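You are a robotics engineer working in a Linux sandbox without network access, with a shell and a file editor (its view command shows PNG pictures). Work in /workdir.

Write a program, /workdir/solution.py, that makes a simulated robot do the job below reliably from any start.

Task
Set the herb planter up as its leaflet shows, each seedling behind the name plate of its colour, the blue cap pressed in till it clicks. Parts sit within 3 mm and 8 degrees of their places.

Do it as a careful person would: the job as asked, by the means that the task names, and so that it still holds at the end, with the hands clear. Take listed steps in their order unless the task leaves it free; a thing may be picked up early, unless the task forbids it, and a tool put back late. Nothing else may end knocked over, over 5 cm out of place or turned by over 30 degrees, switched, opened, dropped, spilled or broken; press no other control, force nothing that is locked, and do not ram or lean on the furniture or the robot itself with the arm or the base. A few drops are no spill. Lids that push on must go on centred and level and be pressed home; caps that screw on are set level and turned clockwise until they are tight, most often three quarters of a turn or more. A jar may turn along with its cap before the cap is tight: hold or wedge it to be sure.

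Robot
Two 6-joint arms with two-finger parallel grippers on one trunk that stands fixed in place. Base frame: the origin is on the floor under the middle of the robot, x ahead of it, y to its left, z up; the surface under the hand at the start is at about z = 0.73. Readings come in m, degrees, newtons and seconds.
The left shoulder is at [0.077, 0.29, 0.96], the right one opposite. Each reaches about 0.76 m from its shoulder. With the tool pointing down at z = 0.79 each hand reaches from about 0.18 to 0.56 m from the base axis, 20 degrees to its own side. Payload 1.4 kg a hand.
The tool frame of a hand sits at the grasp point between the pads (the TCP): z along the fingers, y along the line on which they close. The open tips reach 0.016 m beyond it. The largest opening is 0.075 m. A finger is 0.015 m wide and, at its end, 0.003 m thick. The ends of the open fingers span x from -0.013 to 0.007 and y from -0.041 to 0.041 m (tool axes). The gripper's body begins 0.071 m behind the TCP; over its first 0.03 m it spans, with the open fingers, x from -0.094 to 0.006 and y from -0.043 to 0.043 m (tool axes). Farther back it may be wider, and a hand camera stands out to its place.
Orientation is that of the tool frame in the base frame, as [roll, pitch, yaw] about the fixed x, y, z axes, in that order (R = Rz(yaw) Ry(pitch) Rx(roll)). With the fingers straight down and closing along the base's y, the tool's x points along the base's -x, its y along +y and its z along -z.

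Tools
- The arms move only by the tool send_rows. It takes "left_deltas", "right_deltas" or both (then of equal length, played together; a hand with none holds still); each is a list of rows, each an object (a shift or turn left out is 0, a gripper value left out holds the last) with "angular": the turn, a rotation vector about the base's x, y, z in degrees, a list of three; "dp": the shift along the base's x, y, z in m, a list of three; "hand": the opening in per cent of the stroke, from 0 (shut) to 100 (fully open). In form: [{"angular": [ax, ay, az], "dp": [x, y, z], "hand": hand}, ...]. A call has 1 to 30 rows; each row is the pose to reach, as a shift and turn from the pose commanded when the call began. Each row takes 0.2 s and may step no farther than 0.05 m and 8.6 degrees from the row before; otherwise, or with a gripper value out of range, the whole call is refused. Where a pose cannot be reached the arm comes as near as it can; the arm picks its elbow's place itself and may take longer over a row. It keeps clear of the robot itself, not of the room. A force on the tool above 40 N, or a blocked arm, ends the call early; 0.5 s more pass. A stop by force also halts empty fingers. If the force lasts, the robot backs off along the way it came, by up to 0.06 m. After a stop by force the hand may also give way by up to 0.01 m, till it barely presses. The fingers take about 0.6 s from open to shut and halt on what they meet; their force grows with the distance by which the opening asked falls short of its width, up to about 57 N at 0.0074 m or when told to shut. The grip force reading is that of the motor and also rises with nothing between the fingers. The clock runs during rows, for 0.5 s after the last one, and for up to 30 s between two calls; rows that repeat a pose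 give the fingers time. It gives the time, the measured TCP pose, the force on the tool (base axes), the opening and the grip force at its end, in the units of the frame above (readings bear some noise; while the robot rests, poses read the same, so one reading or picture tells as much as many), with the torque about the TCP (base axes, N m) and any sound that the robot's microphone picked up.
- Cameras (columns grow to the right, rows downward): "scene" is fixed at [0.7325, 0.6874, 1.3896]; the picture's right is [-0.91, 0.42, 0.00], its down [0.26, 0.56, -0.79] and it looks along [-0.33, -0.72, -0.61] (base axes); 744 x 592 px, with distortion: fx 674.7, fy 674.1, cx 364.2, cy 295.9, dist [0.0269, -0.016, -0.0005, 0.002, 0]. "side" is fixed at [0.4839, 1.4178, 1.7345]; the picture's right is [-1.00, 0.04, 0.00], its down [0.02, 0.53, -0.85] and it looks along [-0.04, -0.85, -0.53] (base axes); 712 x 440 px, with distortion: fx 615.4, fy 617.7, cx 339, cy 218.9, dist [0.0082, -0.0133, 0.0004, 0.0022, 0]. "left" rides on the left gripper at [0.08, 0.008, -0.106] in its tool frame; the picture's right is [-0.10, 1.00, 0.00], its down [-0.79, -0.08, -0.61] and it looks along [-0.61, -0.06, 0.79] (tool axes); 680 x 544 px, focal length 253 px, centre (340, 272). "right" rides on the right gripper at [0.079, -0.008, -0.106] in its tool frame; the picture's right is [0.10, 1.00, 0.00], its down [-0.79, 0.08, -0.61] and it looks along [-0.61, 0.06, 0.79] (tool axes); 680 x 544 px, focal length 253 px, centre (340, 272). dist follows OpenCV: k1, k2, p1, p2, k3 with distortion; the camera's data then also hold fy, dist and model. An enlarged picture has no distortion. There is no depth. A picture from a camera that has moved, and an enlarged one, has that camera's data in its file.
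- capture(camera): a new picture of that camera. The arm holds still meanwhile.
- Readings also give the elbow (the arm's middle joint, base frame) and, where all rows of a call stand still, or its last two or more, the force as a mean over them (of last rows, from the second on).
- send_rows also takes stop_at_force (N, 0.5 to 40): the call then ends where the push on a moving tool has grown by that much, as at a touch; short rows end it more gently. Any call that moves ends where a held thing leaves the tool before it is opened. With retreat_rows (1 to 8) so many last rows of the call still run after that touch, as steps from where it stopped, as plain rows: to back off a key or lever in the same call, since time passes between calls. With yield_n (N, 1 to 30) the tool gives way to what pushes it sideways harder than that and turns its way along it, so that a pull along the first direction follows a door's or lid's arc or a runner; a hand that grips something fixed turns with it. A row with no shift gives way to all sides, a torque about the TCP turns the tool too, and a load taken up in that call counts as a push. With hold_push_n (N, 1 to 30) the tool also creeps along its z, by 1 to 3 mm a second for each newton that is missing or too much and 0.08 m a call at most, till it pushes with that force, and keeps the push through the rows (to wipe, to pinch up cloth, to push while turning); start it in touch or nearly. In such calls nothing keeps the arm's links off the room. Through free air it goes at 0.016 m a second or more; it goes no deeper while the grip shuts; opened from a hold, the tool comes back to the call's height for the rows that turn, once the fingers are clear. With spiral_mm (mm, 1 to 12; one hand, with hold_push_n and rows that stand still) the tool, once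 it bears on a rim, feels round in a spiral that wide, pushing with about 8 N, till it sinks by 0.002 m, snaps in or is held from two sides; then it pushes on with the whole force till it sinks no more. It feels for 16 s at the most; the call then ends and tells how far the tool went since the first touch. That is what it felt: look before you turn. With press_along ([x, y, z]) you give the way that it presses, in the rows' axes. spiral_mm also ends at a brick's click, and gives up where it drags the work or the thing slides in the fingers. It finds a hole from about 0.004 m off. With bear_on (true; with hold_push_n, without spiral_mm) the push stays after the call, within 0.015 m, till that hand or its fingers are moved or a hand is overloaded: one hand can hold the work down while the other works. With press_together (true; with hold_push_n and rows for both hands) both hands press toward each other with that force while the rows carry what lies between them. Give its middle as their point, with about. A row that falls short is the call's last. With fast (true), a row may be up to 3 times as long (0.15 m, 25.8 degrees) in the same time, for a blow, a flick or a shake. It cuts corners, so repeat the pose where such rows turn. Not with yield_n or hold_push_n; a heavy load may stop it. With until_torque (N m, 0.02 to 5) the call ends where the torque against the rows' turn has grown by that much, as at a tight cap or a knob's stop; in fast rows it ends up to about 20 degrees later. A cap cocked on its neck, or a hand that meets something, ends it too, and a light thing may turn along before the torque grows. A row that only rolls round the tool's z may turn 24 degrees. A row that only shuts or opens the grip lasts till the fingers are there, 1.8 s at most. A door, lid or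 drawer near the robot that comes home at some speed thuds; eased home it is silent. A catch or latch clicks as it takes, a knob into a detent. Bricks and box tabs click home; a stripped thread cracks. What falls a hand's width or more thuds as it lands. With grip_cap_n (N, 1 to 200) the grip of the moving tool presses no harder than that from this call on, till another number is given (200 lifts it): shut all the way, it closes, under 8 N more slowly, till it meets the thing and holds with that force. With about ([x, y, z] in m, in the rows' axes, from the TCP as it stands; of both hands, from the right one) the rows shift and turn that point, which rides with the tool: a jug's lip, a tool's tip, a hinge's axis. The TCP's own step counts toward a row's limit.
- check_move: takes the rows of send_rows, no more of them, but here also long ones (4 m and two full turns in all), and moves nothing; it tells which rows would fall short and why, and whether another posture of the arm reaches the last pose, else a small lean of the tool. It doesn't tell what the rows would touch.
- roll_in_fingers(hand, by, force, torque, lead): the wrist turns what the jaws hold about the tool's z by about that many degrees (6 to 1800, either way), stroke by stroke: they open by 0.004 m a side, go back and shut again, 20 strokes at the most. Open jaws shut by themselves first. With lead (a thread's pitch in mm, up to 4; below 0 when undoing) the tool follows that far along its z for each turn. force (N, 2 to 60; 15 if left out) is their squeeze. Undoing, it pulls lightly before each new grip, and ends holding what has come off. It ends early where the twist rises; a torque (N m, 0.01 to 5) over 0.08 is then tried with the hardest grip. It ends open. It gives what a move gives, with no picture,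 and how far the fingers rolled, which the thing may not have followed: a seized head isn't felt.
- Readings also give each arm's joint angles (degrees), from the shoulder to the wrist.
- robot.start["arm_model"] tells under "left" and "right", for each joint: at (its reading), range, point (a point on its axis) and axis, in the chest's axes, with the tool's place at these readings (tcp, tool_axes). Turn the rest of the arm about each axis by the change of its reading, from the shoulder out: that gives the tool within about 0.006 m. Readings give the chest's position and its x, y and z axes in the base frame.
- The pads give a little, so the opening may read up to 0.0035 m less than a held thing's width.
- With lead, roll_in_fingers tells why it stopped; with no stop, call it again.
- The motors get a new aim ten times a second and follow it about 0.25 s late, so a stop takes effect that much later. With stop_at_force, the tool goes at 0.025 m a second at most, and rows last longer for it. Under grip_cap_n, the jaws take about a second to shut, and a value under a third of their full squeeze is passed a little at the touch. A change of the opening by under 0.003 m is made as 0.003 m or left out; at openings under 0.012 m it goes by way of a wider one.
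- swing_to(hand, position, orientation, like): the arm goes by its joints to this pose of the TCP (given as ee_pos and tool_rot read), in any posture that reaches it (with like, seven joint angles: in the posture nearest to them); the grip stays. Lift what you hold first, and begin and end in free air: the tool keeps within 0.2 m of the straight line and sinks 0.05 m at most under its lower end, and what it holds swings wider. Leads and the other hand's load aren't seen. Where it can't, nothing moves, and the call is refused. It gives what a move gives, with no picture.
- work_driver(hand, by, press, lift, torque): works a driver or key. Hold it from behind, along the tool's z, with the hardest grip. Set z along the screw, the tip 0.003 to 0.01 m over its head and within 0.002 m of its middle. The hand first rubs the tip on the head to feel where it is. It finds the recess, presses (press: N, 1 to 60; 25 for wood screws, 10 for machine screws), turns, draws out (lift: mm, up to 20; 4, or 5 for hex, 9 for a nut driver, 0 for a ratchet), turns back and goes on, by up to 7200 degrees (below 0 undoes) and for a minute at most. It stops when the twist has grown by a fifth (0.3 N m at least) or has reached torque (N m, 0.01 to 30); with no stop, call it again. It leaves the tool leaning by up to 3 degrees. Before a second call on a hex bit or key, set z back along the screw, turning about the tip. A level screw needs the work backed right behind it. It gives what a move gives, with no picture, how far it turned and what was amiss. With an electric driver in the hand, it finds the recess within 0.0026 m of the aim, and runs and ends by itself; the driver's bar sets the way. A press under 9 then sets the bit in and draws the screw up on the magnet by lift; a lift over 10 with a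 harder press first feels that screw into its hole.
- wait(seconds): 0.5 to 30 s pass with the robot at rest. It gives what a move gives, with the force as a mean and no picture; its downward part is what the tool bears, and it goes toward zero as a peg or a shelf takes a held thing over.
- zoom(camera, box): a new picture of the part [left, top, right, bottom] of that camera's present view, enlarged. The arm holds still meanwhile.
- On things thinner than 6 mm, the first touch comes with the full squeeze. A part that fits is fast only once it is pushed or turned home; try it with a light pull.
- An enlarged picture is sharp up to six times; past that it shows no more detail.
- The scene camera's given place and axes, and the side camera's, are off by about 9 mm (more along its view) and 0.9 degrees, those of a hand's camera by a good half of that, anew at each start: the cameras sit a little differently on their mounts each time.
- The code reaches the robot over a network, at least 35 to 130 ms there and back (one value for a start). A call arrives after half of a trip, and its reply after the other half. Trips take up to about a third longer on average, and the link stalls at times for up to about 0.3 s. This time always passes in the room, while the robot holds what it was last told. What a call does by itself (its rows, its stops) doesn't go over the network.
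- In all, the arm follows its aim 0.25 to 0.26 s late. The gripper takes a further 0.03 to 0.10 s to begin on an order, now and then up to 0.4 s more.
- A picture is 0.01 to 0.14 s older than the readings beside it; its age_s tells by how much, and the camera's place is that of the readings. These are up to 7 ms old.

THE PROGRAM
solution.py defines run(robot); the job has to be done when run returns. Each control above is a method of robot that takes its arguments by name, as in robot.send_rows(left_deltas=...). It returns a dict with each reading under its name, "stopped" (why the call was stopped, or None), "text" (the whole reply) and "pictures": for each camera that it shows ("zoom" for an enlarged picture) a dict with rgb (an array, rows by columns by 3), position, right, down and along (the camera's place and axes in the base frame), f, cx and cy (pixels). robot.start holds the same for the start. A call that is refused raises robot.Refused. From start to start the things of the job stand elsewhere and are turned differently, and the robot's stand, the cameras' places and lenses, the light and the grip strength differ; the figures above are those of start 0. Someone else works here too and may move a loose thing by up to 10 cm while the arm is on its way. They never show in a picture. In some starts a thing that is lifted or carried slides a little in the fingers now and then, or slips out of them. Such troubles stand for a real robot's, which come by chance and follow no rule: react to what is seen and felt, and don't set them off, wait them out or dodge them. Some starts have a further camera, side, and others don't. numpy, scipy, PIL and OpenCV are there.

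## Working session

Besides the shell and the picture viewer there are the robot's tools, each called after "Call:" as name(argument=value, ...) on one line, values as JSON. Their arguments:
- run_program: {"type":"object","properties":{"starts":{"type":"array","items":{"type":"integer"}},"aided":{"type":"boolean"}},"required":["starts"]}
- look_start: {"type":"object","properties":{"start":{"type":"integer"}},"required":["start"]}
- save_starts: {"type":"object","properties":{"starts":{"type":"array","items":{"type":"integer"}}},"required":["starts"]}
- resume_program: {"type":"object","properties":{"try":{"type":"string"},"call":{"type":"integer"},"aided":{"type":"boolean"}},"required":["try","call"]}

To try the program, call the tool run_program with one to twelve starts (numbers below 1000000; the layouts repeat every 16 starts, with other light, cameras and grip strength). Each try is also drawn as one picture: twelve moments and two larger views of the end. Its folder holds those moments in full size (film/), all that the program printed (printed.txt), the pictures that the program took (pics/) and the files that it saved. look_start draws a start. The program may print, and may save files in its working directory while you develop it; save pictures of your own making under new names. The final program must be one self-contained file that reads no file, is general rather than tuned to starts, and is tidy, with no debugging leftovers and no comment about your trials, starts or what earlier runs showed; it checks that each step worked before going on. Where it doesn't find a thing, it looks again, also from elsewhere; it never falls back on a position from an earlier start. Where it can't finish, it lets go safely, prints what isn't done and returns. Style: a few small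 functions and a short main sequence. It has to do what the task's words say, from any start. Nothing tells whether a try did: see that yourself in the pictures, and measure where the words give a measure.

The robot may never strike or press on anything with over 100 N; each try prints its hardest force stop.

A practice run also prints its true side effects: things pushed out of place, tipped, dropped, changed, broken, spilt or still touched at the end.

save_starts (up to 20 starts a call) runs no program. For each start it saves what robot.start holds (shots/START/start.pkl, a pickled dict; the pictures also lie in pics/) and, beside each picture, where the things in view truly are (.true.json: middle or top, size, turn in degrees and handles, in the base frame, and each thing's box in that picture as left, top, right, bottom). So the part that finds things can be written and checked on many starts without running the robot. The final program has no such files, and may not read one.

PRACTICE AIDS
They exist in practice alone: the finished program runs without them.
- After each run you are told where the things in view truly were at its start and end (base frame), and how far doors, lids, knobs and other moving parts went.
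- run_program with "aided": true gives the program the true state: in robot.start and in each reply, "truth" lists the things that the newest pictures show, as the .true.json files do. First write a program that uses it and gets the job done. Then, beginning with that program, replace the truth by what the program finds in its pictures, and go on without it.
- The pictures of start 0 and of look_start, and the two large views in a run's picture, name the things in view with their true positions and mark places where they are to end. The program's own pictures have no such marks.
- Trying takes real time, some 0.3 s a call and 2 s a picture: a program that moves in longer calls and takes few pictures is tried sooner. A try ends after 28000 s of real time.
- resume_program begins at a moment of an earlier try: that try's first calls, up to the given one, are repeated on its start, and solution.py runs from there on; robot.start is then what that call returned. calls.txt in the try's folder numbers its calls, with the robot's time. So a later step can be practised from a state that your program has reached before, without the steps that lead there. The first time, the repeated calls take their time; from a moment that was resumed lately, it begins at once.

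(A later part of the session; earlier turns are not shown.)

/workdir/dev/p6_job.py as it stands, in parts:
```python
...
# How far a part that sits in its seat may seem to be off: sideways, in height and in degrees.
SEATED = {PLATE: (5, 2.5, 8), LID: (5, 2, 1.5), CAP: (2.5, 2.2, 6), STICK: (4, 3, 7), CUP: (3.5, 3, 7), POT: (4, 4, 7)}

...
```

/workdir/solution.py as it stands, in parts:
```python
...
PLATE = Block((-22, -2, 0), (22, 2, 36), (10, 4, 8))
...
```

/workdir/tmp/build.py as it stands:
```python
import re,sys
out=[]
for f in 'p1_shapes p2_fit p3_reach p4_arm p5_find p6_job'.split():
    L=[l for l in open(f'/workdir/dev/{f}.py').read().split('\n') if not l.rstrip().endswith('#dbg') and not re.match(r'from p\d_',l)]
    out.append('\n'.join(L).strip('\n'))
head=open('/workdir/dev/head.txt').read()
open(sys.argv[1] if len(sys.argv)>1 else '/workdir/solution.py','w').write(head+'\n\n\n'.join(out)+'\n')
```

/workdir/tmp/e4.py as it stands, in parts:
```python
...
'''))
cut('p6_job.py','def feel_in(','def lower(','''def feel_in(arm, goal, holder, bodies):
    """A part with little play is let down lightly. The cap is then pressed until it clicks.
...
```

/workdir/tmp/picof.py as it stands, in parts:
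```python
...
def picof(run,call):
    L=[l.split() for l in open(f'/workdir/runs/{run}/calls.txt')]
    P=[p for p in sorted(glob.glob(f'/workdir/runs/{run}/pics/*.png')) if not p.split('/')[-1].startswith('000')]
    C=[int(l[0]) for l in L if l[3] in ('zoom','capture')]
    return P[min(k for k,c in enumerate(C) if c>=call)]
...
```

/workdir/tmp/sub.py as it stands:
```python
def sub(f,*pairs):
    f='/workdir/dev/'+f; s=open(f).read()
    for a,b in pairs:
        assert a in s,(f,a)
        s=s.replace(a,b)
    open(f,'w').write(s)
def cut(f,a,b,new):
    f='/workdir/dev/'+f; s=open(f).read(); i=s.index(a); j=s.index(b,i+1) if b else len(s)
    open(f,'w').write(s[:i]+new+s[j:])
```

View /workdir/tmp/m0.png

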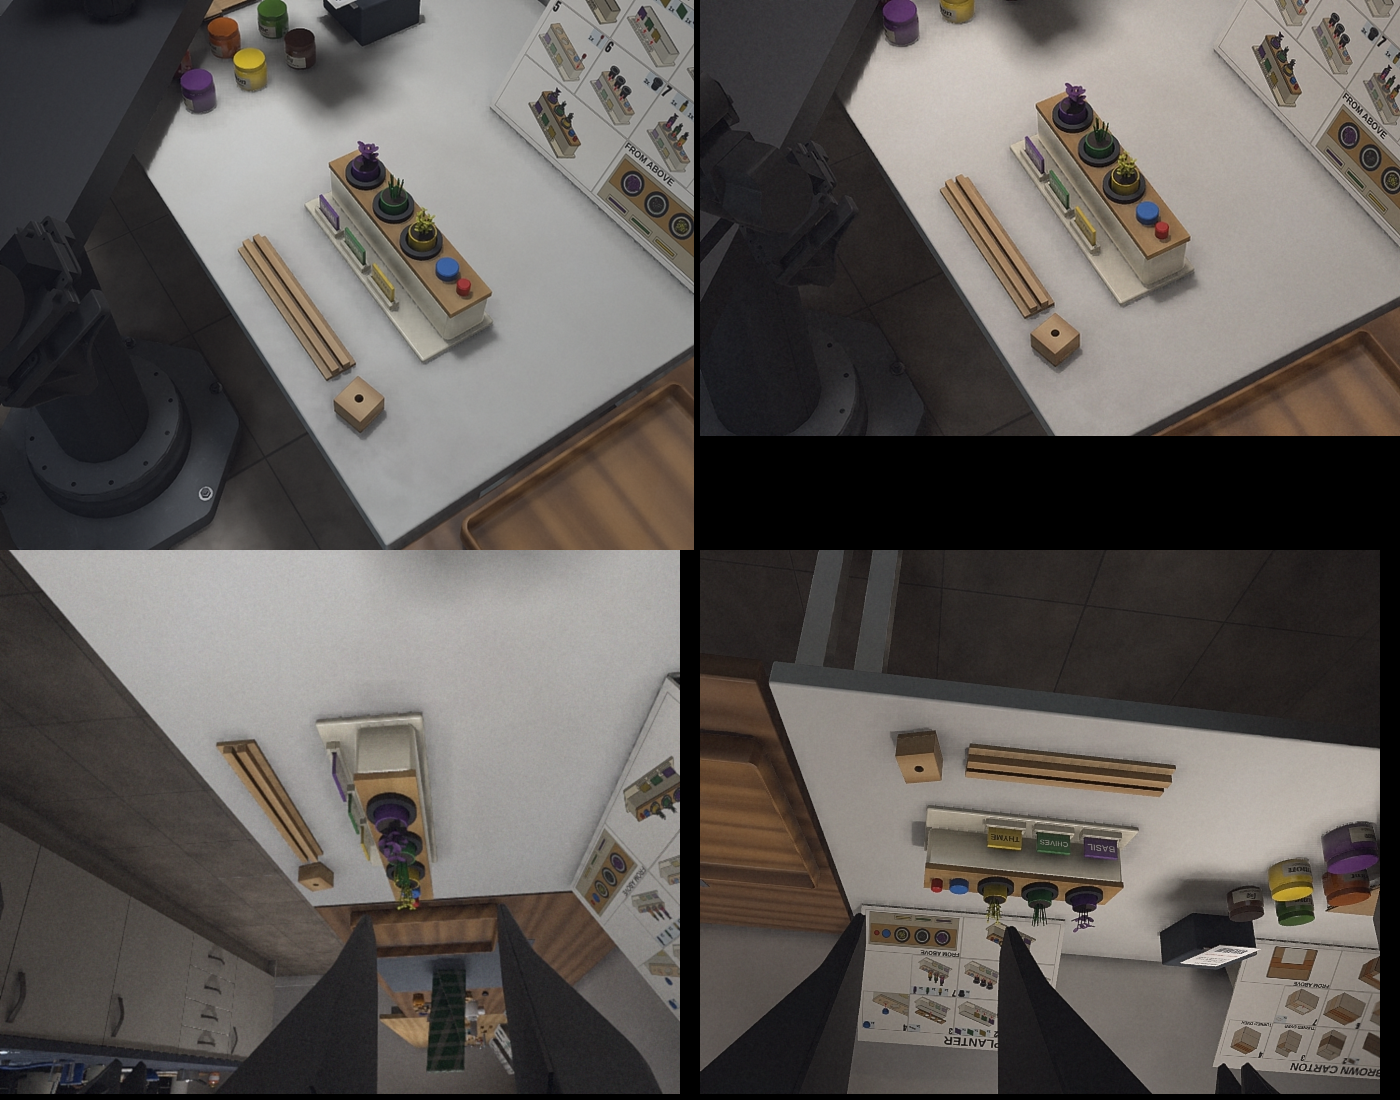

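```bash
cd /workdir/tmp; cp ../solution.py run069_solution.py; python3 - <<'E'
from sub import *
sub('p6_job.py',("SEATED = {PLATE: (5, 2.5, 8)","SEATED = {PLATE: (7, 2.5, 8)"))
E
python3 build.py; cd ..; diff solution.py tmp/run069_solution.py; python3 -c "import ast;ast.parse(open('solution.py').read())"; python3 - <<'E'
import ast,re
src=open('/workdir/solution.py').read()
t=ast.parse(src)
names=[n.name for n in ast.walk(t) if isinstance(n,(ast.FunctionDef,ast.ClassDef))]
names+=[x.id for n in t.body if isinstance(n,ast.Assign) for g in n.targets for x in ast.walk(g) if isinstance(x,ast.Name)]
for n in set(names):
    if len(re.findall(r'\b'+n+r'\b',src))<2: print('unused',n)
E
```

```text
1179c1179
< SEATED = {PLATE: (7, 2.5, 8), LID: (5, 2, 1.5), CAP: (2.5, 2.2, 6), STICK: (4, 3, 7), CUP: (3.5, 3, 7), POT: (4, 4, 7)}
---
> SEATED = {PLATE: (5, 2.5, 8), LID: (5, 2, 1.5), CAP: (2.5, 2.2, 6), STICK: (4, 3, 7), CUP: (3.5, 3, 7), POT: (4, 4, 7)}
```

Call:
run_program(starts=[328,329,330,331,332,333,334,335,336,337,338,339])

```text
start 328: the program ran to its end; ended at 644 s after 619 calls; force stops 0; side effects: none; picture: runs/070_start328/film.png
truly, at the start (base frame, m): planter lid middle [0.622, 0.107, 0.738], turned -82.0 degrees; growing cup middle [0.515, 0.141, 0.752], turned 13.0 degrees; basil seedling middle [0.449, -0.3, 0.772], turned -111.0 degrees; basil name plate middle [0.334, -0.078, 0.754], turned -79.0 degrees; growing cup middle [0.42, 0.126, 0.752], turned 52.0 degrees; chives seedling middle [0.572, -0.258, 0.772], turned 139.0 degrees; chives name plate middle [0.305, 0.069, 0.754], turned -79.0 degrees; growing cup middle [0.621, -0.174, 0.752], turned -74.0 degrees; thyme seedling middle [0.395, -0.29, 0.772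], turned -90.0 degrees; thyme name plate middle [0.32, -0.004, 0.754], turned -79.0 degrees; dipstick middle [0.294, -0.194, 0.77], turned -87.0 degrees; filler cap middle [0.304, -0.29, 0.74], turned -75.0 degrees; dipstick block middle [0.294, -0.194, 0.744], turned -87.0 degrees; label rack middle [0.32, -0.004, 0.738], turned -79.0 degrees; planter trough middle [0.446, -0.09, 0.761], turned -90.0 degrees; plum jar middle [0.37, 0.305, 0.753], turned -108.0 degrees
truly, at the end (base frame, m): planter lid middle [0.461, -0.09, 0.793], turned -90.0 degrees; growing cup middle [0.461, -0.062, 0.787], turned -11.0 degrees; basil seedling middle [0.462, 0.002, 0.811], turned -74.0 degrees; basil name plate middle [0.406, 0.002, 0.756], turned -90.0 degrees; growing cup middle [0.461, -0.125, 0.787], turned 41.0 degrees; chives seedling middle [0.461, -0.062, 0.811], turned 176.0 degrees; chives name plate middle [0.407, -0.063, 0.756], turned -90.0 degrees; growing cup middle [0.461, 0.002, 0.787], turned -25.0 degrees; thyme seedling middle [0.461, -0.125, 0.811], turned -66.0 degrees; thyme name plate middle [0.406, -0.127, 0.756], turned -90.0 degrees; dipstick middle [0.46, -0.207, 0.783], turned -27.0 degrees; filler cap middle [0.46, -0.176, 0.804], turned -116.0 degrees; plum jar middle [0.37, 0.305, 0.753], turned -108.0 degrees; cherry jar middle [0.37, 0.39, 0.753], turned -117.0 degrees; lemon jar middle [0.455, 0.305, 0.753], turned -90.0 degrees; apricot jar middle [0.455, 0.39, 0.753], turned -99.0 degrees
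The planter is set up.

start 329: the program ran to its end; ended at 699 s after 713 calls; force stops 0; side effects: none; picture: runs/070_start329/film.png
truly, at the start (base frame, m): planter lid middle [0.41, 0.261, 0.738], turned 147.0 degrees; growing cup middle [0.194, 0.147, 0.752], turned 62.0 degrees; basil seedling middle [0.618, 0.026, 0.772], turned -58.0 degrees; basil name plate middle [0.341, -0.053, 0.754], turned -57.0 degrees; growing cup middle [0.299, 0.171, 0.752], turned 60.0 degrees; chives seedling middle [0.636, -0.061, 0.772], turned 16.0 degrees; chives name plate middle [0.259, 0.072, 0.754], turned -57.0 degrees; growing cup middle [0.576, 0.119, 0.752], turned 78.0 degrees; thyme seedling middle [0.584, -0.152, 0.772], turned -33.0 degrees; thyme name plate middle [0.3, 0.01, 0.754], turned -57.0 degrees; dipstick middle [0.437, -0.14, 0.77], turned -71.0 degrees; filler cap middle [0.5, -0.203, 0.74], turned -25.0 degrees; lemon jar middle [0.177, 0.325, 0.753], turned -45.0 degrees; fig jar middle [0.237, 0.385, 0.753], turned -27.0 degrees; plum jar middle [0.117, 0.265, 0.753], turned -63.0 degrees; address label middle [0.297, 0.495, 0.805], turned -45.0 degrees
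truly, at the end (base frame, m): planter lid middle [0.46, 0.049, 0.793], turned -45.0 degrees; growing cup middle [0.395, 0.114, 0.787], turned 13.0 degrees; basil seedling middle [0.395, 0.114, 0.811], turned -45.0 degrees; basil name plate middle [0.356, 0.076, 0.756], turned -45.0 degrees; growing cup middle [0.486, 0.023, 0.787], turned 54.0 degrees; chives seedling middle [0.441, 0.069, 0.811], turned 53.0 degrees; chives name plate middle [0.401, 0.031, 0.756], turned -45.0 degrees; growing cup middle [0.441, 0.069, 0.787], turned 55.0 degrees; thyme seedling middle [0.486, 0.024, 0.811], turned -9.0 degrees; thyme name plate middle [0.446, -0.014, 0.756], turned -45.0 degrees; dipstick middle [0.543, -0.033, 0.783], turned -59.0 degrees; filler cap middle [0.521, -0.012, 0.804], turned -6.0 degrees; address label middle [0.297, 0.495, 0.805], turned -45.0 degrees; fig jar middle [0.237, 0.385, 0.753], turned -27.0 degrees; lemon jar middle [0.177, 0.325, 0.753], turned -45.0 degrees; label feeder middle [0.315, 0.513, 0.767], turned -45.0 degrees
The planter is set up.

start 330: the program ran to its end; ended at 740 s after 683 calls; force stops 0; side effects: none; picture: runs/070_start330/film.png
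truly, at the start (base frame, m): planter lid middle [0.672, 0.112, 0.738], turned 135.0 degrees; growing cup middle [0.265, 0.153, 0.752], turned -84.0 degrees; basil seedling middle [0.702, -0.122, 0.772], turned 90.0 degrees; basil name plate middle [0.441, -0.088, 0.754], turned -62.0 degrees; growing cup middle [0.376, 0.159, 0.752], turned -45.0 degrees; chives seedling middle [0.718, -0.027, 0.772], turned -141.0 degrees; chives name plate middle [0.371, 0.044, 0.754], turned -62.0 degrees; growing cup middle [0.396, 0.291, 0.752], turned 10.0 degrees; thyme seedling middle [0.624, -0.107, 0.772], turned 152.0 degrees; thyme name plate middle [0.406, -0.022, 0.754], turned -62.0 degrees; dipstick middle [0.538, -0.114, 0.77], turned -75.0 degrees; filler cap middle [0.593, -0.222, 0.74], turned -19.0 degrees; plum jar middle [0.187, 0.265, 0.753], turned -63.0 degrees; lemon jar middle [0.247, 0.325, 0.753], turned -45.0 degrees; label rack middle [0.406, -0.022, 0.738], turned -62.0 degrees; planter trough middle [0.52, 0.04, 0.761], turned -45.0 degrees
truly, at the end (base frame, m): planter lid middle [0.531, 0.05, 0.793], turned -45.0 degrees; growing cup middle [0.556, 0.024, 0.787], turned -34.0 degrees; basil seedling middle [0.466, 0.114, 0.811], turned 114.0 degrees; basil name plate middle [0.427, 0.077, 0.756], turned -45.0 degrees; growing cup middle [0.511, 0.07, 0.787], turned -69.0 degrees; chives seedling middle [0.512, 0.07, 0.811], turned -130.0 degrees; chives name plate middle [0.472, 0.032, 0.756], turned -45.0 degrees; growing cup middle [0.466, 0.115, 0.787], turned -38.0 degrees; thyme seedling middle [0.557, 0.024, 0.811], turned 164.0 degrees; thyme name plate middle [0.518, -0.014, 0.756], turned -45.0 degrees; dipstick middle [0.613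, -0.033, 0.783], turned -75.0 degrees; filler cap middle [0.592, -0.011, 0.804], turned 1.0 degrees; address label middle [0.368, 0.495, 0.805], turned -45.0 degrees; fig jar middle [0.308, 0.385, 0.753], turned -27.0 degrees; lemon jar middle [0.247, 0.325, 0.753], turned -45.0 degrees; lime jar middle [0.247, 0.445, 0.753], turned -36.0 degrees
The planter is set up.

start 331: the program ran to its end; ended at 693 s after 663 calls; force stops 0; side effects: none; picture: runs/070_start331/film.png
truly, at the start (base frame, m): planter lid middle [0.58, 0.218, 0.738], turned 149.0 degrees; growing cup middle [0.206, 0.146, 0.752], turned 152.0 degrees; basil seedling middle [0.633, -0.059, 0.772], turned 84.0 degrees; basil name plate middle [0.423, -0.07, 0.754], turned -61.0 degrees; growing cup middle [0.238, 0.258, 0.752], turned -168.0 degrees; chives seedling middle [0.713, -0.024, 0.772], turned -72.0 degrees; chives name plate middle [0.349, 0.061, 0.754], turned -61.0 degrees; growing cup middle [0.341, 0.271, 0.752], turned -46.0 degrees; thyme seedling middle [0.602, -0.116, 0.772], turned -37.0 degrees; thyme name plate middle [0.386, -0.004, 0.754], turned -61.0 degrees; dipstick middle [0.492, -0.112, 0.77], turned -50.0 degrees; filler cap middle [0.555, -0.161, 0.74], turned -23.0 degrees; label rack middle [0.386, -0.004, 0.738], turned -61.0 degrees; dipstick block middle [0.492, -0.112, 0.744], turned -50.0 degrees; planter trough middle [0.485, 0.075, 0.761], turned -45.0 degrees; plum jar middle [0.152, 0.301, 0.753], turned -63.0 degrees
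truly, at the end (base frame, m): planter lid middle [0.496, 0.085, 0.793], turned -45.0 degrees; growing cup middle [0.432, 0.15, 0.787], turned 116.0 degrees; basil seedling middle [0.43, 0.15, 0.811], turned 108.0 degrees; basil name plate middle [0.391, 0.112, 0.756], turned -46.0 degrees; growing cup middle [0.522, 0.059, 0.787], turned -72.0 degrees; chives seedling middle [0.476, 0.104, 0.811], turned -51.0 degrees; chives name plate middle [0.437, 0.067, 0.756], turned -45.0 degrees; growing cup middle [0.476, 0.105, 0.787], turned -93.0 degrees; thyme seedling middle [0.522, 0.06, 0.811], turned -25.0 degrees; thyme name plate middle [0.482, 0.022, 0.756], turned -45.0 degrees; dipstick middle [0.579, 0.003, 0.783], turned -39.0 degrees; filler cap middle [0.557, 0.024, 0.804], turned -17.0 degrees; fig jar middle [0.272, 0.421, 0.753], turned -27.0 degrees; lemon jar middle [0.212, 0.361, 0.753], turned -45.0 degrees; address label middle [0.332, 0.53, 0.805], turned -45.0 degrees; plum jar middle [0.152, 0.301, 0.753], turned -63.0 degrees
The planter is set up.

start 332: the program ran to its end; ended at 816 s after 809 calls; force stops 0; side effects: none; picture: runs/070_start332/film.png
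truly, at the start (base frame, m): planter lid middle [0.467, 0.259, 0.738], turned 118.0 degrees; growing cup middle [0.199, 0.132, 0.752], turned -124.0 degrees; basil seedling middle [0.614, 0.033, 0.772], turned -35.0 degrees; basil name plate middle [0.338, -0.07, 0.754], turned -52.0 degrees; growing cup middle [0.314, 0.182, 0.752], turned 150.0 degrees; chives seedling middle [0.62, -0.09, 0.772], turned -170.0 degrees; chives name plate middle [0.246, 0.048, 0.754], turned -52.0 degrees; growing cup middle [0.267, 0.296, 0.752], turned -50.0 degrees; thyme seedling middle [0.56, -0.12, 0.772], turned -174.0 degrees; thyme name plate middle [0.292, -0.011, 0.754], turned -52.0 degrees; dipstick middle [0.458, -0.105, 0.77], turned -69.0 degrees; filler cap middle [0.485, -0.167, 0.74], turned -36.0 degrees; lemon jar middle [0.177, 0.325, 0.753], turned -45.0 degrees; fig jar middle [0.237, 0.385, 0.753], turned -27.0 degrees; plum jar middle [0.117, 0.265, 0.753], turned -63.0 degrees; address label middle [0.297, 0.495, 0.805], turned -45.0 degrees
truly, at the end (base frame, m): planter lid middle [0.46, 0.05, 0.793], turned -45.0 degrees; growing cup middle [0.485, 0.024, 0.787], turned -17.0 degrees; basil seedling middle [0.395, 0.116, 0.811], turned -22.0 degrees; basil name plate middle [0.357, 0.077, 0.756], turned -45.0 degrees; growing cup middle [0.44, 0.07, 0.787], turned 129.0 degrees; chives seedling middle [0.44, 0.069, 0.811], turned -146.0 degrees; chives name plate middle [0.401, 0.032, 0.756], turned -46.0 degrees; growing cup middle [0.395, 0.116, 0.787], turned -108.0 degrees; thyme seedling middle [0.486, 0.024, 0.811], turned -162.0 degrees; thyme name plate middle [0.447, -0.013, 0.756], turned -46.0 degrees; dipstick middle [0.542,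 -0.033, 0.783], turned -57.0 degrees; filler cap middle [0.521, -0.011, 0.804], turned -25.0 degrees; address label middle [0.297, 0.495, 0.805], turned -45.0 degrees; fig jar middle [0.237, 0.385, 0.753], turned -27.0 degrees; lemon jar middle [0.177, 0.325, 0.753], turned -45.0 degrees; label feeder middle [0.315, 0.513, 0.767], turned -45.0 degrees
Looking again, as the fingers missed the cup 1.
The planter is set up.

start 333: the program ran to its end; ended at 953 s after 842 calls; force stops 0; side effects: none; picture: runs/070_start333/film.png
truly, at the start (base frame, m): planter lid middle [0.585, -0.151, 0.738], turned 36.0 degrees; growing cup middle [0.599, 0.225, 0.752], turned -54.0 degrees; basil seedling middle [0.317, -0.216, 0.772], turned -138.0 degrees; basil name plate middle [0.366, 0.035, 0.754], turned -137.0 degrees; growing cup middle [0.695, 0.111, 0.752], turned -116.0 degrees; chives seedling middle [0.368, -0.192, 0.772], turned -148.0 degrees; chives name plate middle [0.475, 0.138, 0.754], turned -137.0 degrees; growing cup middle [0.747, 0.019, 0.752], turned 21.0 degrees; thyme seedling middle [0.319, -0.135, 0.772], turned -150.0 degrees; thyme name plate middle [0.421, 0.087, 0.754], turned -137.0 degrees; dipstick middle [0.272, -0.048, 0.77], turned -130.0 degrees; filler cap middle [0.246, -0.138, 0.74], turned -155.0 degrees; label rack middle [0.421, 0.087, 0.738], turned -137.0 degrees; dipstick block middle [0.272, -0.048, 0.744], turned -130.0 degrees; planter trough middle [0.464, -0.026, 0.761], turned -135.0 degrees; wooden tray middle [0.17, -0.339, 0.747], turned -135.0 degrees
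truly, at the end (base frame, m): planter lid middle [0.474, -0.035, 0.793], turned -135.0 degrees; growing cup middle [0.447, -0.061, 0.787], turned -52.0 degrees; basil seedling middle [0.538, 0.029, 0.811], turned -113.0 degrees; basil name plate middle [0.5, 0.067, 0.756], turned -135.0 degrees; growing cup middle [0.494, -0.016, 0.787], turned -127.0 degrees; chives seedling middle [0.494, -0.015, 0.811], turned -136.0 degrees; chives name plate middle [0.455, 0.022, 0.756], turned -135.0 degrees; growing cup middle [0.538, 0.029, 0.787], turned 6.0 degrees; thyme seedling middle [0.448, -0.062, 0.811], turned -163.0 degrees; thyme name plate middle [0.411, -0.023, 0.756], turned -135.0 degrees; dipstick middle [0.392, -0.118, 0.783], turned -142.0 degrees; filler cap middle [0.413, -0.096, 0.804], turned 145.0 degrees; wooden tray middle [0.17, -0.339, 0.747], turned -135.0 degrees; label rack middle [0.421, 0.086, 0.738], turned -136.0 degrees; dipstick block middle [0.275, -0.044, 0.744], turned -130.0 degrees; planter trough middle [0.464, -0.026, 0.761], turned -135.0 degrees
Looking again, as the lid is not where it was.
The planter is set up.

start 334: the program ran to its end; ended at 910 s after 842 calls; force stops 0; side effects: none; picture: runs/070_start334/film.png
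truly, at the start (base frame, m): planter lid middle [0.63, 0.162, 0.738], turned 161.0 degrees; growing cup middle [0.321, 0.142, 0.752], turned -22.0 degrees; basil seedling middle [0.677, -0.07, 0.772], turned 136.0 degrees; basil name plate middle [0.431, -0.077, 0.754], turned -40.0 degrees; growing cup middle [0.398, 0.315, 0.752], turned 107.0 degrees; chives seedling middle [0.723, -0.026, 0.772], turned 45.0 degrees; chives name plate middle [0.317, 0.02, 0.754], turned -40.0 degrees; growing cup middle [0.268, 0.22, 0.752], turned -89.0 degrees; thyme seedling middle [0.618, -0.116, 0.772], turned -16.0 degrees; thyme name plate middle [0.374, -0.029, 0.754], turned -40.0 degrees; dipstick middle [0.522, -0.172, 0.77], turned -50.0 degrees; filler cap middle [0.58, -0.226, 0.74], turned -65.0 degrees; label rack middle [0.374, -0.029, 0.738], turned -40.0 degrees; dipstick block middle [0.522, -0.172, 0.744], turned -50.0 degrees; plum jar middle [0.187, 0.265, 0.753], turned -63.0 degrees; planter trough middle [0.52, 0.04, 0.761], turned -45.0 degrees
truly, at the end (base frame, m): planter lid middle [0.531, 0.049, 0.793], turned -45.0 degrees; growing cup middle [0.293, 0.12, 0.751], turned -49.0 degrees; basil seedling middle [0.677, -0.07, 0.772], turned 136.0 degrees; basil name plate middle [0.427, 0.076, 0.756], turned -45.0 degrees; growing cup middle [0.467, 0.115, 0.787], turned 59.0 degrees; chives seedling middle [0.723, -0.026, 0.772], turned 45.0 degrees; chives name plate middle [0.472, 0.031, 0.756], turned -45.0 degrees; growing cup middle [0.557, 0.023, 0.787], turned -151.0 degrees; thyme seedling middle [0.618, -0.116, 0.772], turned -16.0 degrees; thyme name plate middle [0.518, -0.014, 0.756], turned -45.0 degrees; dipstick middle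 [0.613, -0.033, 0.783], turned -41.0 degrees; filler cap middle [0.591, -0.012, 0.804], turned -53.0 degrees; address label middle [0.368, 0.495, 0.805], turned -45.0 degrees; fig jar middle [0.308, 0.385, 0.753], turned -27.0 degrees; lemon jar middle [0.247, 0.325, 0.753], turned -45.0 degrees; lime jar middle [0.247, 0.445, 0.753], turned -36.0 degrees
Looking again, as the fingers missed the cup 2.
Looking again, as the fingers missed the cup 2.
Looking again, as the cup 2 is not where it was.
Looking again, as the cup 2 is not where it was.
Looking again, as the cup 2 is not where it was.
Looking again, as the cup 2 is not where it was.
Looking again, as the cup 2 is not where it was.
Looking again, as the cup 2 is not where it was.
Looking again, as the cup 2 is not where it was.
Looking again, as the cup 2 is not where it was.
Looking again, as the cup 2 is not where it was.
Looking again, as the cup 2 is not where it was.
Looking again, as the cup 2 is not where it was.
Looking again, as the cup 2 is not where it was.
Looking again, as the cup 2 is not where it was.
Looking again, as the cup 2 is not where it was.
Looking again, as the cup 2 is not where it was.
Looking again, as the cup 2 is not where it was.
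Looking again, as the cup 2 is not where it was.
Not seen in place: cup 2, basil seedling, chives seedling, thyme seedling.

start 335: the program ran to its end; ended at 778 s after 746 calls; force stops 0; side effects: none; picture: runs/070_start335/film.png
truly, at the start (base frame, m): planter lid middle [0.593, -0.086, 0.738], turned -144.0 degrees; growing cup middle [0.541, 0.181, 0.752], turned 42.0 degrees; basil seedling middle [0.32, -0.205, 0.772], turned -107.0 degrees; basil name plate middle [0.355, 0.014, 0.754], turned -126.0 degrees; growing cup middle [0.773, 0.079, 0.752], turned -21.0 degrees; chives seedling middle [0.388, -0.218, 0.772], turned 148.0 degrees; chives name plate middle [0.442, 0.136, 0.754], turned -126.0 degrees; growing cup middle [0.606, 0.213, 0.752], turned 44.0 degrees; thyme seedling middle [0.301, -0.119, 0.772], turned -156.0 degrees; thyme name plate middle [0.398, 0.075, 0.754], turned -126.0 degrees; dipstick middle [0.288, -0.032, 0.77], turned -137.0 degrees; filler cap middle [0.225, -0.115, 0.74], turned -26.0 degrees; dipstick block middle [0.288, -0.032, 0.744], turned -137.0 degrees; label rack middle [0.398, 0.075, 0.738], turned -126.0 degrees; planter trough middle [0.464, -0.026, 0.761], turned -135.0 degrees; wooden tray middle [0.17, -0.339, 0.747], turned -135.0 degrees
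truly, at the end (base frame, m): planter lid middle [0.474, -0.036, 0.793], turned -135.0 degrees; growing cup middle [0.539, 0.029, 0.787], turned 41.0 degrees; basil seedling middle [0.538, 0.03, 0.811], turned -71.0 degrees; basil name plate middle [0.501, 0.068, 0.756], turned -136.0 degrees; growing cup middle [0.448, -0.061, 0.787], turned -68.0 degrees; chives seedling middle [0.494, -0.015, 0.811], turned 173.0 degrees; chives name plate middle [0.455, 0.022, 0.756], turned -135.0 degrees; growing cup middle [0.494, -0.015, 0.787], turned 23.0 degrees; thyme seedling middle [0.448, -0.061, 0.811], turned -167.0 degrees; thyme name plate middle [0.411, -0.023, 0.756], turned -135.0 degrees; dipstick middle [0.392, -0.118, 0.783], turned -148.0 degrees; filler cap middle [0.413, -0.097, 0.804], turned -86.0 degrees; wooden tray middle [0.17, -0.339, 0.747], turned -135.0 degrees; label rack middle [0.4, 0.074, 0.738], turned -126.0 degrees; dipstick block middle [0.291, -0.03, 0.744], turned -137.0 degrees; planter trough middle [0.464, -0.026, 0.761], turned -135.0 degrees
The planter is set up.

start 336: the program ran to its end; ended at 734 s after 726 calls; force stops 0; side effects: none; picture: runs/070_start336/film.png
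truly, at the start (base frame, m): planter lid middle [0.541, -0.115, 0.738], turned 41.0 degrees; growing cup middle [0.648, 0.197, 0.752], turned 88.0 degrees; basil seedling middle [0.34, -0.168, 0.772], turned 163.0 degrees; basil name plate middle [0.321, 0.049, 0.754], turned -138.0 degrees; growing cup middle [0.548, 0.158, 0.752], turned -19.0 degrees; chives seedling middle [0.415, -0.271, 0.772], turned -166.0 degrees; chives name plate middle [0.432, 0.15, 0.754], turned -138.0 degrees; growing cup middle [0.712, 0.023, 0.752], turned 175.0 degrees; thyme seedling middle [0.284, -0.136, 0.772], turned -150.0 degrees; thyme name plate middle [0.376, 0.1, 0.754], turned -138.0 degrees; dipstick middle [0.282, -0.018, 0.77], turned -126.0 degrees; filler cap middle [0.217, -0.115, 0.74], turned 85.0 degrees; dipstick block middle [0.282, -0.018, 0.744], turned -126.0 degrees; label rack middle [0.376, 0.1, 0.738], turned -138.0 degrees; planter trough middle [0.464, -0.026, 0.761], turned -135.0 degrees; wooden tray middle [0.17, -0.339, 0.747], turned -135.0 degrees
truly, at the end (base frame, m): planter lid middle [0.473, -0.036, 0.793], turned -135.0 degrees; growing cup middle [0.537, 0.029, 0.787], turned 85.0 degrees; basil seedling middle [0.538, 0.029, 0.811], turned -161.0 degrees; basil name plate middle [0.5, 0.067, 0.756], turned -135.0 degrees; growing cup middle [0.493, -0.016, 0.787], turned -45.0 degrees; chives seedling middle [0.494, -0.016, 0.811], turned -131.0 degrees; chives name plate middle [0.455, 0.022, 0.756], turned -135.0 degrees; growing cup middle [0.447, -0.062, 0.787], turned 128.0 degrees; thyme seedling middle [0.447, -0.062, 0.811], turned -161.0 degrees; thyme name plate middle [0.411, -0.023, 0.756], turned -135.0 degrees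; dipstick middle [0.391, -0.118, 0.783], turned -137.0 degrees; filler cap middle [0.412, -0.097, 0.804], turned 91.0 degrees; wooden tray middle [0.17, -0.339, 0.747], turned -135.0 degrees; label rack middle [0.379, 0.097, 0.738], turned -137.0 degrees; dipstick block middle [0.285, -0.014, 0.744], turned -126.0 degrees; planter trough middle [0.464, -0.026, 0.761], turned -135.0 degrees
Looking again, as the lid is not where it was.
The planter is set up.

start 337: the program ran to its end; ended at 758 s after 778 calls; force stops 0; side effects: none; picture: runs/070_start337/film.png
truly, at the start (base frame, m): planter lid middle [0.686, 0.042, 0.738], turned 134.0 degrees; growing cup middle [0.226, 0.096, 0.752], turned -73.0 degrees; basil seedling middle [0.63, -0.11, 0.772], turned -76.0 degrees; basil name plate middle [0.4, -0.103, 0.754], turned -57.0 degrees; growing cup middle [0.303, 0.157, 0.752], turned -87.0 degrees; chives seedling middle [0.722, -0.089, 0.772], turned -65.0 degrees; chives name plate middle [0.319, 0.024, 0.754], turned -57.0 degrees; growing cup middle [0.461, 0.215, 0.752], turned -85.0 degrees; thyme seedling middle [0.57, -0.162, 0.772], turned -67.0 degrees; thyme name plate middle [0.36, -0.04, 0.754], turned -57.0 degrees; dipstick middle [0.497, -0.14, 0.77], turned -22.0 degrees; filler cap middle [0.512, -0.232, 0.74], turned -10.0 degrees; label rack middle [0.36, -0.04, 0.738], turned -57.0 degrees; lemon jar middle [0.212, 0.29, 0.753], turned -45.0 degrees; fig jar middle [0.272, 0.35, 0.753], turned -27.0 degrees; planter trough middle [0.485, 0.004, 0.761], turned -45.0 degrees
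truly, at the end (base frame, m): planter lid middle [0.496, 0.014, 0.793], turned -45.0 degrees; growing cup middle [0.476, 0.032, 0.787], turned 61.0 degrees; basil seedling middle [0.43, 0.078, 0.811], turned -76.0 degrees; basil name plate middle [0.392, 0.04, 0.756], turned -45.0 degrees; growing cup middle [0.522, -0.012, 0.787], turned -89.0 degrees; chives seedling middle [0.477, 0.033, 0.811], turned -53.0 degrees; chives name plate middle [0.437, -0.004, 0.756], turned -45.0 degrees; growing cup middle [0.43, 0.077, 0.787], turned -120.0 degrees; thyme seedling middle [0.523, -0.011, 0.811], turned -43.0 degrees; thyme name plate middle [0.483, -0.049, 0.756], turned -45.0 degrees; dipstick middle [0.579, -0.068, 0.783], turned -10.0 degrees; filler cap middle [0.557, -0.047, 0.804], turned 15.0 degrees; address label middle [0.332, 0.46, 0.805], turned -45.0 degrees; fig jar middle [0.272, 0.35, 0.753], turned -27.0 degrees; lemon jar middle [0.212, 0.29, 0.753], turned -45.0 degrees; label feeder middle [0.351, 0.478, 0.767], turned -45.0 degrees
The planter is set up.

start 338: the program ran to its end; ended at 720 s after 682 calls; force stops 0; side effects: none; picture: runs/070_start338/film.png
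truly, at the start (base frame, m): planter lid middle [0.548, -0.139, 0.738], turned -150.0 degrees; growing cup middle [0.605, 0.104, 0.752], turned -69.0 degrees; basil seedling middle [0.355, -0.177, 0.772], turned 2.0 degrees; basil name plate middle [0.346, 0.057, 0.754], turned -131.0 degrees; growing cup middle [0.733, 0.061, 0.752], turned -33.0 degrees; chives seedling middle [0.314, -0.237, 0.772], turned -131.0 degrees; chives name plate middle [0.445, 0.169, 0.754], turned -131.0 degrees; growing cup middle [0.727, 0.159, 0.752], turned 47.0 degrees; thyme seedling middle [0.274, -0.188, 0.772], turned -122.0 degrees; thyme name plate middle [0.396, 0.113, 0.754], turned -131.0 degrees; dipstick middle [0.275, 0.0, 0.77], turned -147.0 degrees; filler cap middle [0.224, -0.044, 0.74], turned 78.0 degrees; dipstick block middle [0.275, 0.0, 0.744], turned -147.0 degrees; label rack middle [0.396, 0.113, 0.738], turned -131.0 degrees; planter trough middle [0.464, -0.025, 0.761], turned -135.0 degrees; wooden tray middle [0.17, -0.339, 0.747], turned -135.0 degrees
truly, at the end (base frame, m): planter lid middle [0.474, -0.035, 0.793], turned -135.0 degrees; growing cup middle [0.448, -0.06, 0.787], turned -103.0 degrees; basil seedling middle [0.539, 0.03, 0.811], turned 38.0 degrees; basil name plate middle [0.501, 0.069, 0.756], turned -135.0 degrees; growing cup middle [0.539, 0.03, 0.787], turned -10.0 degrees; chives seedling middle [0.494, -0.015, 0.811], turned -119.0 degrees; chives name plate middle [0.455, 0.022, 0.756], turned -135.0 degrees; growing cup middle [0.494, -0.015, 0.787], turned 58.0 degrees; thyme seedling middle [0.448, -0.06, 0.811], turned -145.0 degrees; thyme name plate middle [0.41, -0.023, 0.756], turned -135.0 degrees;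 dipstick middle [0.392, -0.118, 0.783], turned -171.0 degrees; filler cap middle [0.413, -0.096, 0.804], turned 83.0 degrees; wooden tray middle [0.17, -0.339, 0.747], turned -135.0 degrees; label rack middle [0.397, 0.111, 0.738], turned -131.0 degrees; dipstick block middle [0.278, 0.002, 0.744], turned -147.0 degrees; planter trough middle [0.464, -0.026, 0.761], turned -135.0 degrees
The planter is set up.

start 339: the program ran to its end; ended at 975 s after 871 calls; force stops 0; side effects: none; picture: runs/070_start339/film.png
truly, at the start (base frame, m): planter lid middle [0.583, 0.15, 0.738], turned -46.0 degrees; growing cup middle [0.295, 0.153, 0.752], turned -88.0 degrees; basil seedling middle [0.712, -0.113, 0.772], turned -75.0 degrees; basil name plate middle [0.467, -0.103, 0.754], turned -45.0 degrees; growing cup middle [0.413, 0.315, 0.752], turned -113.0 degrees; chives seedling middle [0.753, -0.066, 0.772], turned -87.0 degrees; chives name plate middle [0.361, 0.003, 0.754], turned -45.0 degrees; growing cup middle [0.739, 0.132, 0.752], turned 137.0 degrees; thyme seedling middle [0.609, -0.131, 0.772], turned -30.0 degrees; thyme name plate middle [0.414, -0.05, 0.754], turned -45.0 degrees; dipstick middle [0.521, -0.165, 0.77], turned -30.0 degrees; filler cap middle [0.52, -0.082, 0.74], turned -34.0 degrees; plum jar middle [0.187, 0.265, 0.753], turned -63.0 degrees; lemon jar middle [0.247, 0.325, 0.753], turned -45.0 degrees; label rack middle [0.414, -0.05, 0.738], turned -45.0 degrees; planter trough middle [0.52, 0.04, 0.761], turned -45.0 degrees
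truly, at the end (base frame, m): planter lid middle [0.531, 0.05, 0.793], turned -45.0 degrees; growing cup middle [0.556, 0.024, 0.787], turned -76.0 degrees; basil seedling middle [0.465, 0.115, 0.811], turned -27.0 degrees; basil name plate middle [0.428, 0.076, 0.756], turned -45.0 degrees; growing cup middle [0.466, 0.114, 0.787], turned -160.0 degrees; chives seedling middle [0.511, 0.069, 0.811], turned 2.0 degrees; chives name plate middle [0.472, 0.032, 0.756], turned -45.0 degrees; growing cup middle [0.511, 0.069, 0.787], turned 100.0 degrees; thyme seedling middle [0.557, 0.024, 0.811], turned -6.0 degrees; thyme name plate middle [0.518, -0.014, 0.756], turned -45.0 degrees; dipstick middle [0.613, -0.033, 0.783], turned -18.0 degrees; filler cap middle [0.591, -0.011, 0.804], turned -27.0 degrees; address label middle [0.368, 0.495, 0.805], turned -45.0 degrees; fig jar middle [0.308, 0.385, 0.753], turned -27.0 degrees; lemon jar middle [0.247, 0.325, 0.753], turned -45.0 degrees; lime jar middle [0.247, 0.445, 0.753], turned -36.0 degrees
Looking again, as the lid is not where it was.
The planter is set up.
```

View /workdir/runs/070_start334/film.png

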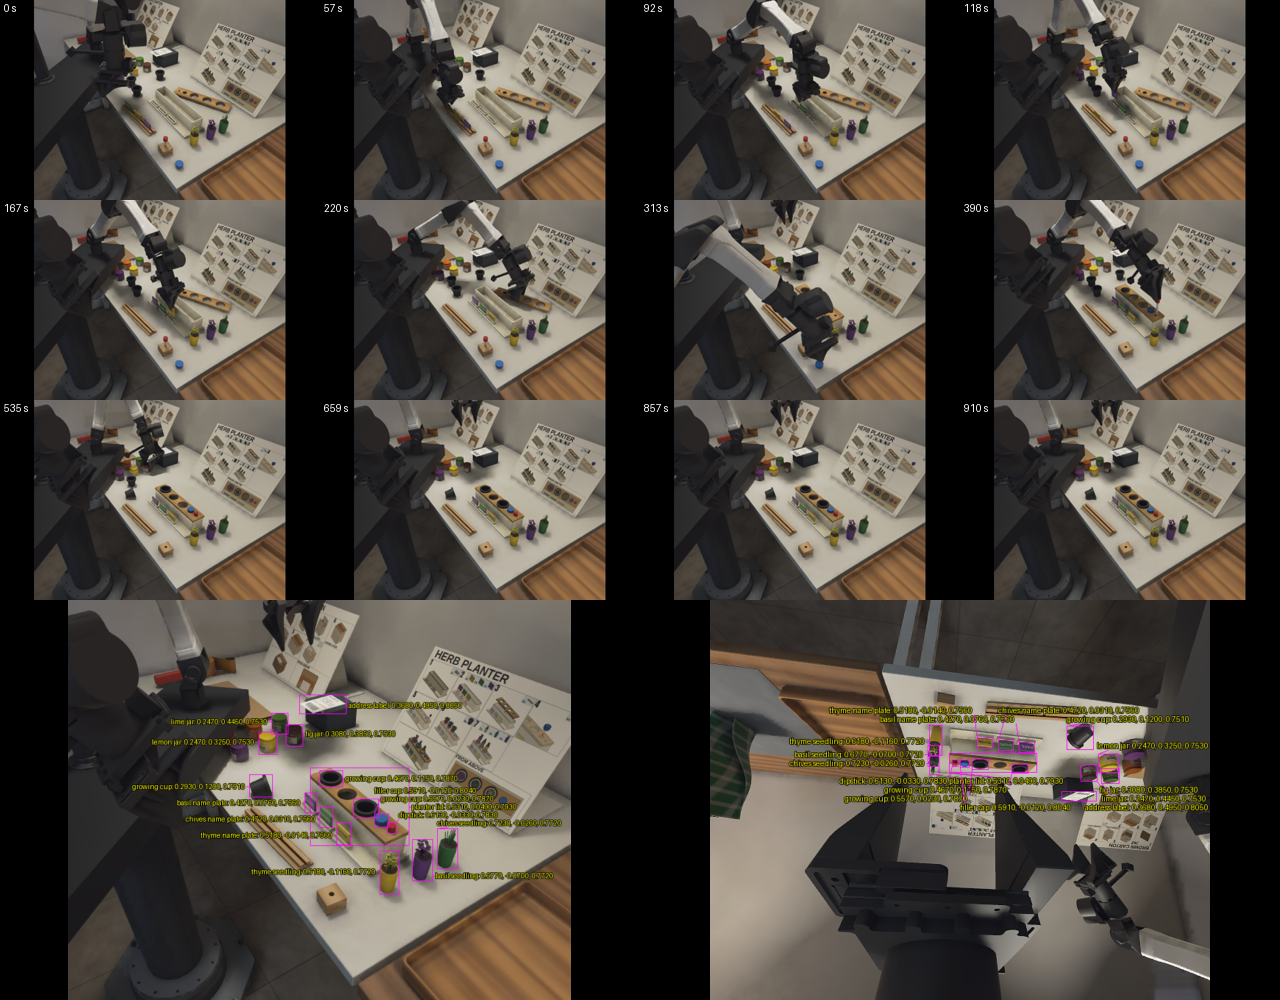

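```bash
cd /workdir; cp solution.py tmp/run070_solution.py; ls runs/070_start334/film; awk '$2>440 && $2<700' runs/070_start334/calls.txt | cut -c1-100 | awk '{printf "%s:%s:%s ", $1,$2,$4} END{print ""}'; ls runs/070_start334/pics | wc -l; cat tmp/picof.py; cat tmp/montage.py
```

```text
00_0s.png
01_57s.png
02_92s.png
03_118s.png
04_167s.png
05_220s.png
06_313s.png
07_390s.png
08_535s.png
09_659s.png
10_857s.png
11_910s.png
386:441.9:send_rows 387:443.0:wait 388:444.1:wait 389:444.2:capture 390:444.3:zoom 391:444.4:zoom 392:444.5:zoom 393:444.7:zoom 394:448.7:send_rows 395:449.8:wait 396:449.9:capture 397:450.0:zoom 398:450.2:zoom 399:450.3:zoom 400:450.4:zoom 401:453.3:send_rows 402:454.4:wait 403:454.5:capture 404:454.6:zoom 405:454.7:zoom 406:454.8:zoom 407:454.9:zoom 408:457.0:send_rows 409:458.8:send_rows 410:459.9:wait 411:461.0:wait 412:461.1:capture 413:461.2:zoom 414:461.4:zoom 415:461.5:zoom 416:461.6:zoom 417:467.2:send_rows 418:468.3:wait 419:469.4:wait 420:469.5:capture 421:469.6:zoom 422:473.3:send_rows 423:474.4:wait 424:475.5:wait 425:475.6:capture 426:475.7:zoom 427:476.3:capture 428:476.4:zoom 429:476.5:zoom 430:476.6:zoom 431:476.8:zoom 432:480.1:send_rows 433:481.2:wait 434:482.4:wait 435:482.4:capture 436:482.6:zoom 437:483.1:capture 438:483.2:zoom 439:483.3:zoom 440:483.4:zoom 441:483.5:zoom 442:498.5:send_rows 443:499.6:wait 444:499.7:capture 445:499.8:zoom 446:500.4:capture 447:500.5:zoom 448:500.6:zoom 449:500.7:zoom 450:500.8:zoom 451:507.4:send_rows 452:508.7:send_rows 453:510.5:send_rows 454:511.7:send_rows 455:514.7:send_rows 456:514.8:zoom 457:514.9:zoom 458:516.1:wait 459:516.2:zoom 460:517.3:wait 461:517.4:zoom 462:527.7:send_rows 463:528.8:wait 464:529.9:wait 465:530.0:capture 466:530.1:zoom 467:530.7:capture 468:530.8:zoom 469:530.9:zoom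 470:531.0:zoom 471:531.1:zoom 472:535.0:send_rows 473:536.1:wait 474:537.3:wait 475:537.4:capture 476:537.5:zoom 477:537.9:capture 478:538.0:zoom 479:538.1:zoom 480:538.3:zoom 481:538.4:zoom 482:542.3:send_rows 483:543.5:send_rows 484:545.3:send_rows 485:546.5:send_rows 486:550.8:send_rows 487:550.9:zoom 488:551.0:zoom 489:552.1:wait 490:552.2:zoom 491:553.3:wait 492:554.4:wait 493:554.5:zoom 494:564.5:send_rows 495:565.6:wait 496:566.7:wait 497:566.8:capture 498:566.9:zoom 499:570.0:send_rows 500:571.1:wait 501:571.2:capture 502:571.4:zoom 503:574.5:send_rows 504:575.6:wait 505:575.8:zoom 506:577.6:send_rows 507:581.7:send_rows 508:582.8:wait 509:583.9:wait 510:584.0:capture 511:584.1:zoom 512:584.2:zoom 513:584.3:zoom 514:584.4:zoom 515:588.4:send_rows 516:589.5:wait 517:589.6:capture 518:589.7:zoom 519:589.8:zoom 520:590.0:zoom 521:590.1:zoom 522:593.2:send_rows 523:594.3:wait 524:595.4:wait 525:595.5:capture 526:595.6:zoom 527:595.7:zoom 528:595.8:zoom 529:595.9:zoom 530:597.9:send_rows 531:599.7:send_rows 532:600.8:wait 533:600.9:capture 534:601.0:zoom 535:601.1:zoom 536:601.3:zoom 537:601.4:zoom 538:607.7:send_rows 539:610.1:send_rows 540:611.2:wait 541:612.3:wait 542:612.4:capture 543:612.5:zoom 544:614.2:wait 545:615.3:wait 546:615.4:capture 547:616.0:capture 548:616.2:zoom 549:616.3:zoom 550:616.5:zoom 551:616.6:zoom 552:619.5:send_rows 553:620.7:send_rows 554:623.1:send_rows 555:623.2:zoom 556:623.4:zoom 557:624.5:wait 558:625.6:wait 559:625.7:zoom 560:626.8:wait 561:626.9:zoom 562:633.5:send_rows 563:634.7:wait 564:635.8:wait 565:635.9:capture 566:636.0:zoom 567:636.7:capture 568:636.8:zoom 569:636.9:zoom 570:637.0:zoom 571:637.1:zoom 572:640.0:send_rows 573:642.5:send_rows 574:642.6:zoom 575:642.7:zoom 576:643.8:wait 577:643.9:zoom 578:644.0:zoom 579:650.6:send_rows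 580:651.7:wait 581:652.8:wait 582:652.9:capture 583:653.0:zoom 584:653.6:capture 585:653.7:zoom 586:653.8:zoom 587:653.9:zoom 588:654.0:zoom 589:656.8:send_rows 590:659.2:send_rows 591:659.3:zoom 592:659.5:zoom 593:660.6:wait 594:660.7:zoom 595:660.8:zoom 596:667.4:send_rows 597:668.5:wait 598:669.7:wait 599:669.8:capture 600:669.9:zoom 601:670.7:capture 602:670.8:zoom 603:670.9:zoom 604:671.0:zoom 605:671.1:zoom 606:674.1:send_rows 607:676.5:send_rows 608:676.6:zoom 609:676.7:zoom 610:677.8:wait 611:678.9:wait 612:679.0:zoom 613:679.1:zoom 614:686.1:send_rows 615:687.2:wait 616:688.3:wait 617:688.4:capture 618:688.5:zoom 619:689.3:capture 620:689.4:zoom 621:689.5:zoom 622:689.6:zoom 623:689.7:zoom 624:692.7:send_rows 625:695.1:send_rows 626:695.2:zoom 627:695.3:zoom 628:696.5:wait 629:697.6:wait 630:697.7:zoom 631:697.8:zoom 
940
import glob,sys,cv2,numpy as np
def picof(run,call):
    L=[l.split() for l in open(f'/workdir/runs/{run}/calls.txt')]
    P=[p for p in sorted(glob.glob(f'/workdir/runs/{run}/pics/*.png')) if not p.split('/')[-1].startswith('000')]
    C=[int(l[0]) for l in L if l[3] in ('zoom','capture')]
    return P[min(k for k,c in enumerate(C) if c>=call)]
def capture_before(run,call):
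    L=[l.split() for l in open(f'/workdir/runs/{run}/calls.txt')]
    return max(int(l[0]) for l in L if l[3]=='capture' and int(l[0])<=call)
if __name__=='__main__':
    ims=[]
    for a in sys.argv[2:]:
        run,call=a.split(':'); p=picof(run,int(call)); print(p); im=cv2.imread(p)[:544,:680]; ims.append(cv2.copyMakeBorder((255*(im/255.)**.7).astype(np.uint8),0,544-im.shape[0],0,680-im.shape[1],0))
    cv2.imwrite(sys.argv[1],np.hstack(ims))
import pickle, numpy as np, cv2, sys
cam=sys.argv[1]; ids=[int(a) for a in sys.argv[3:]]
ims=[]
for i in ids:
    d=pickle.load(open(f'shots/{i}/start.pkl','rb'))
    if cam in d['pictures']:
        im=d['pictures'][cam]['rgb'][:,:,::-1].copy()
    else: im=np.zeros((592,744,3),np.uint8)
    im=cv2.resize(im,(744,592))
    cv2.putText(im,str(i),(10,30),0,1,(0,255,255),2)
    ims.append(im)
while len(ims)%2: ims.append(ims[0]*0)
cv2.imwrite(sys.argv[2],np.vstack([np.hstack(ims[i:i+2]) for i in range(0,len(ims),2)]))
```

```bash
cd /workdir; python3 - <<'E'
import sys; sys.path.insert(0,'tmp')
from picof import *
import json
rows=[]
for calls in ((420,421,429,430),(425,428,429,430),(435,438,439,440),(444,447,448,449)):
    ims=[]
    for c in calls:
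        p=picof('070_start334',c); im=cv2.imread(p); im=cv2.resize((255*(im/255.)**.7).astype(np.uint8),(480,384)); cv2.putText(im,f'{c} '+p.split('/')[-1],(5,20),0,.6,(0,255,255),2); ims.append(im)
    rows.append(np.hstack(ims))
cv2.imwrite('tmp/m0.png',np.vstack(rows))
E
sed -n 415,456p runs/070_start334/calls.txt | tr '\n' ';'
```

```text
415 461.5 s zoom;416 461.6 s zoom;417 467.2 s send_rows;418 468.3 s wait;419 469.4 s wait;420 469.5 s capture;421 469.6 s zoom;422 473.3 s send_rows;423 474.4 s wait;424 475.5 s wait;425 475.6 s capture;426 475.7 s zoom;427 476.3 s capture;428 476.4 s zoom;429 476.5 s zoom;430 476.6 s zoom;431 476.8 s zoom;432 480.1 s send_rows;433 481.2 s wait;434 482.4 s wait;435 482.4 s capture;436 482.6 s zoom;437 483.1 s capture;438 483.2 s zoom;439 483.3 s zoom;440 483.4 s zoom;441 483.5 s zoom;442 498.5 s send_rows;443 499.6 s wait;444 499.7 s capture;445 499.8 s zoom;446 500.4 s capture;447 500.5 s zoom;448 500.6 s zoom;449 500.7 s zoom;450 500.8 s zoom;451 507.4 s send_rows;452 508.7 s send_rows;453 510.5 s send_rows;454 511.7 s send_rows;455 514.7 s send_rows;456 514.8 s zoom;
```

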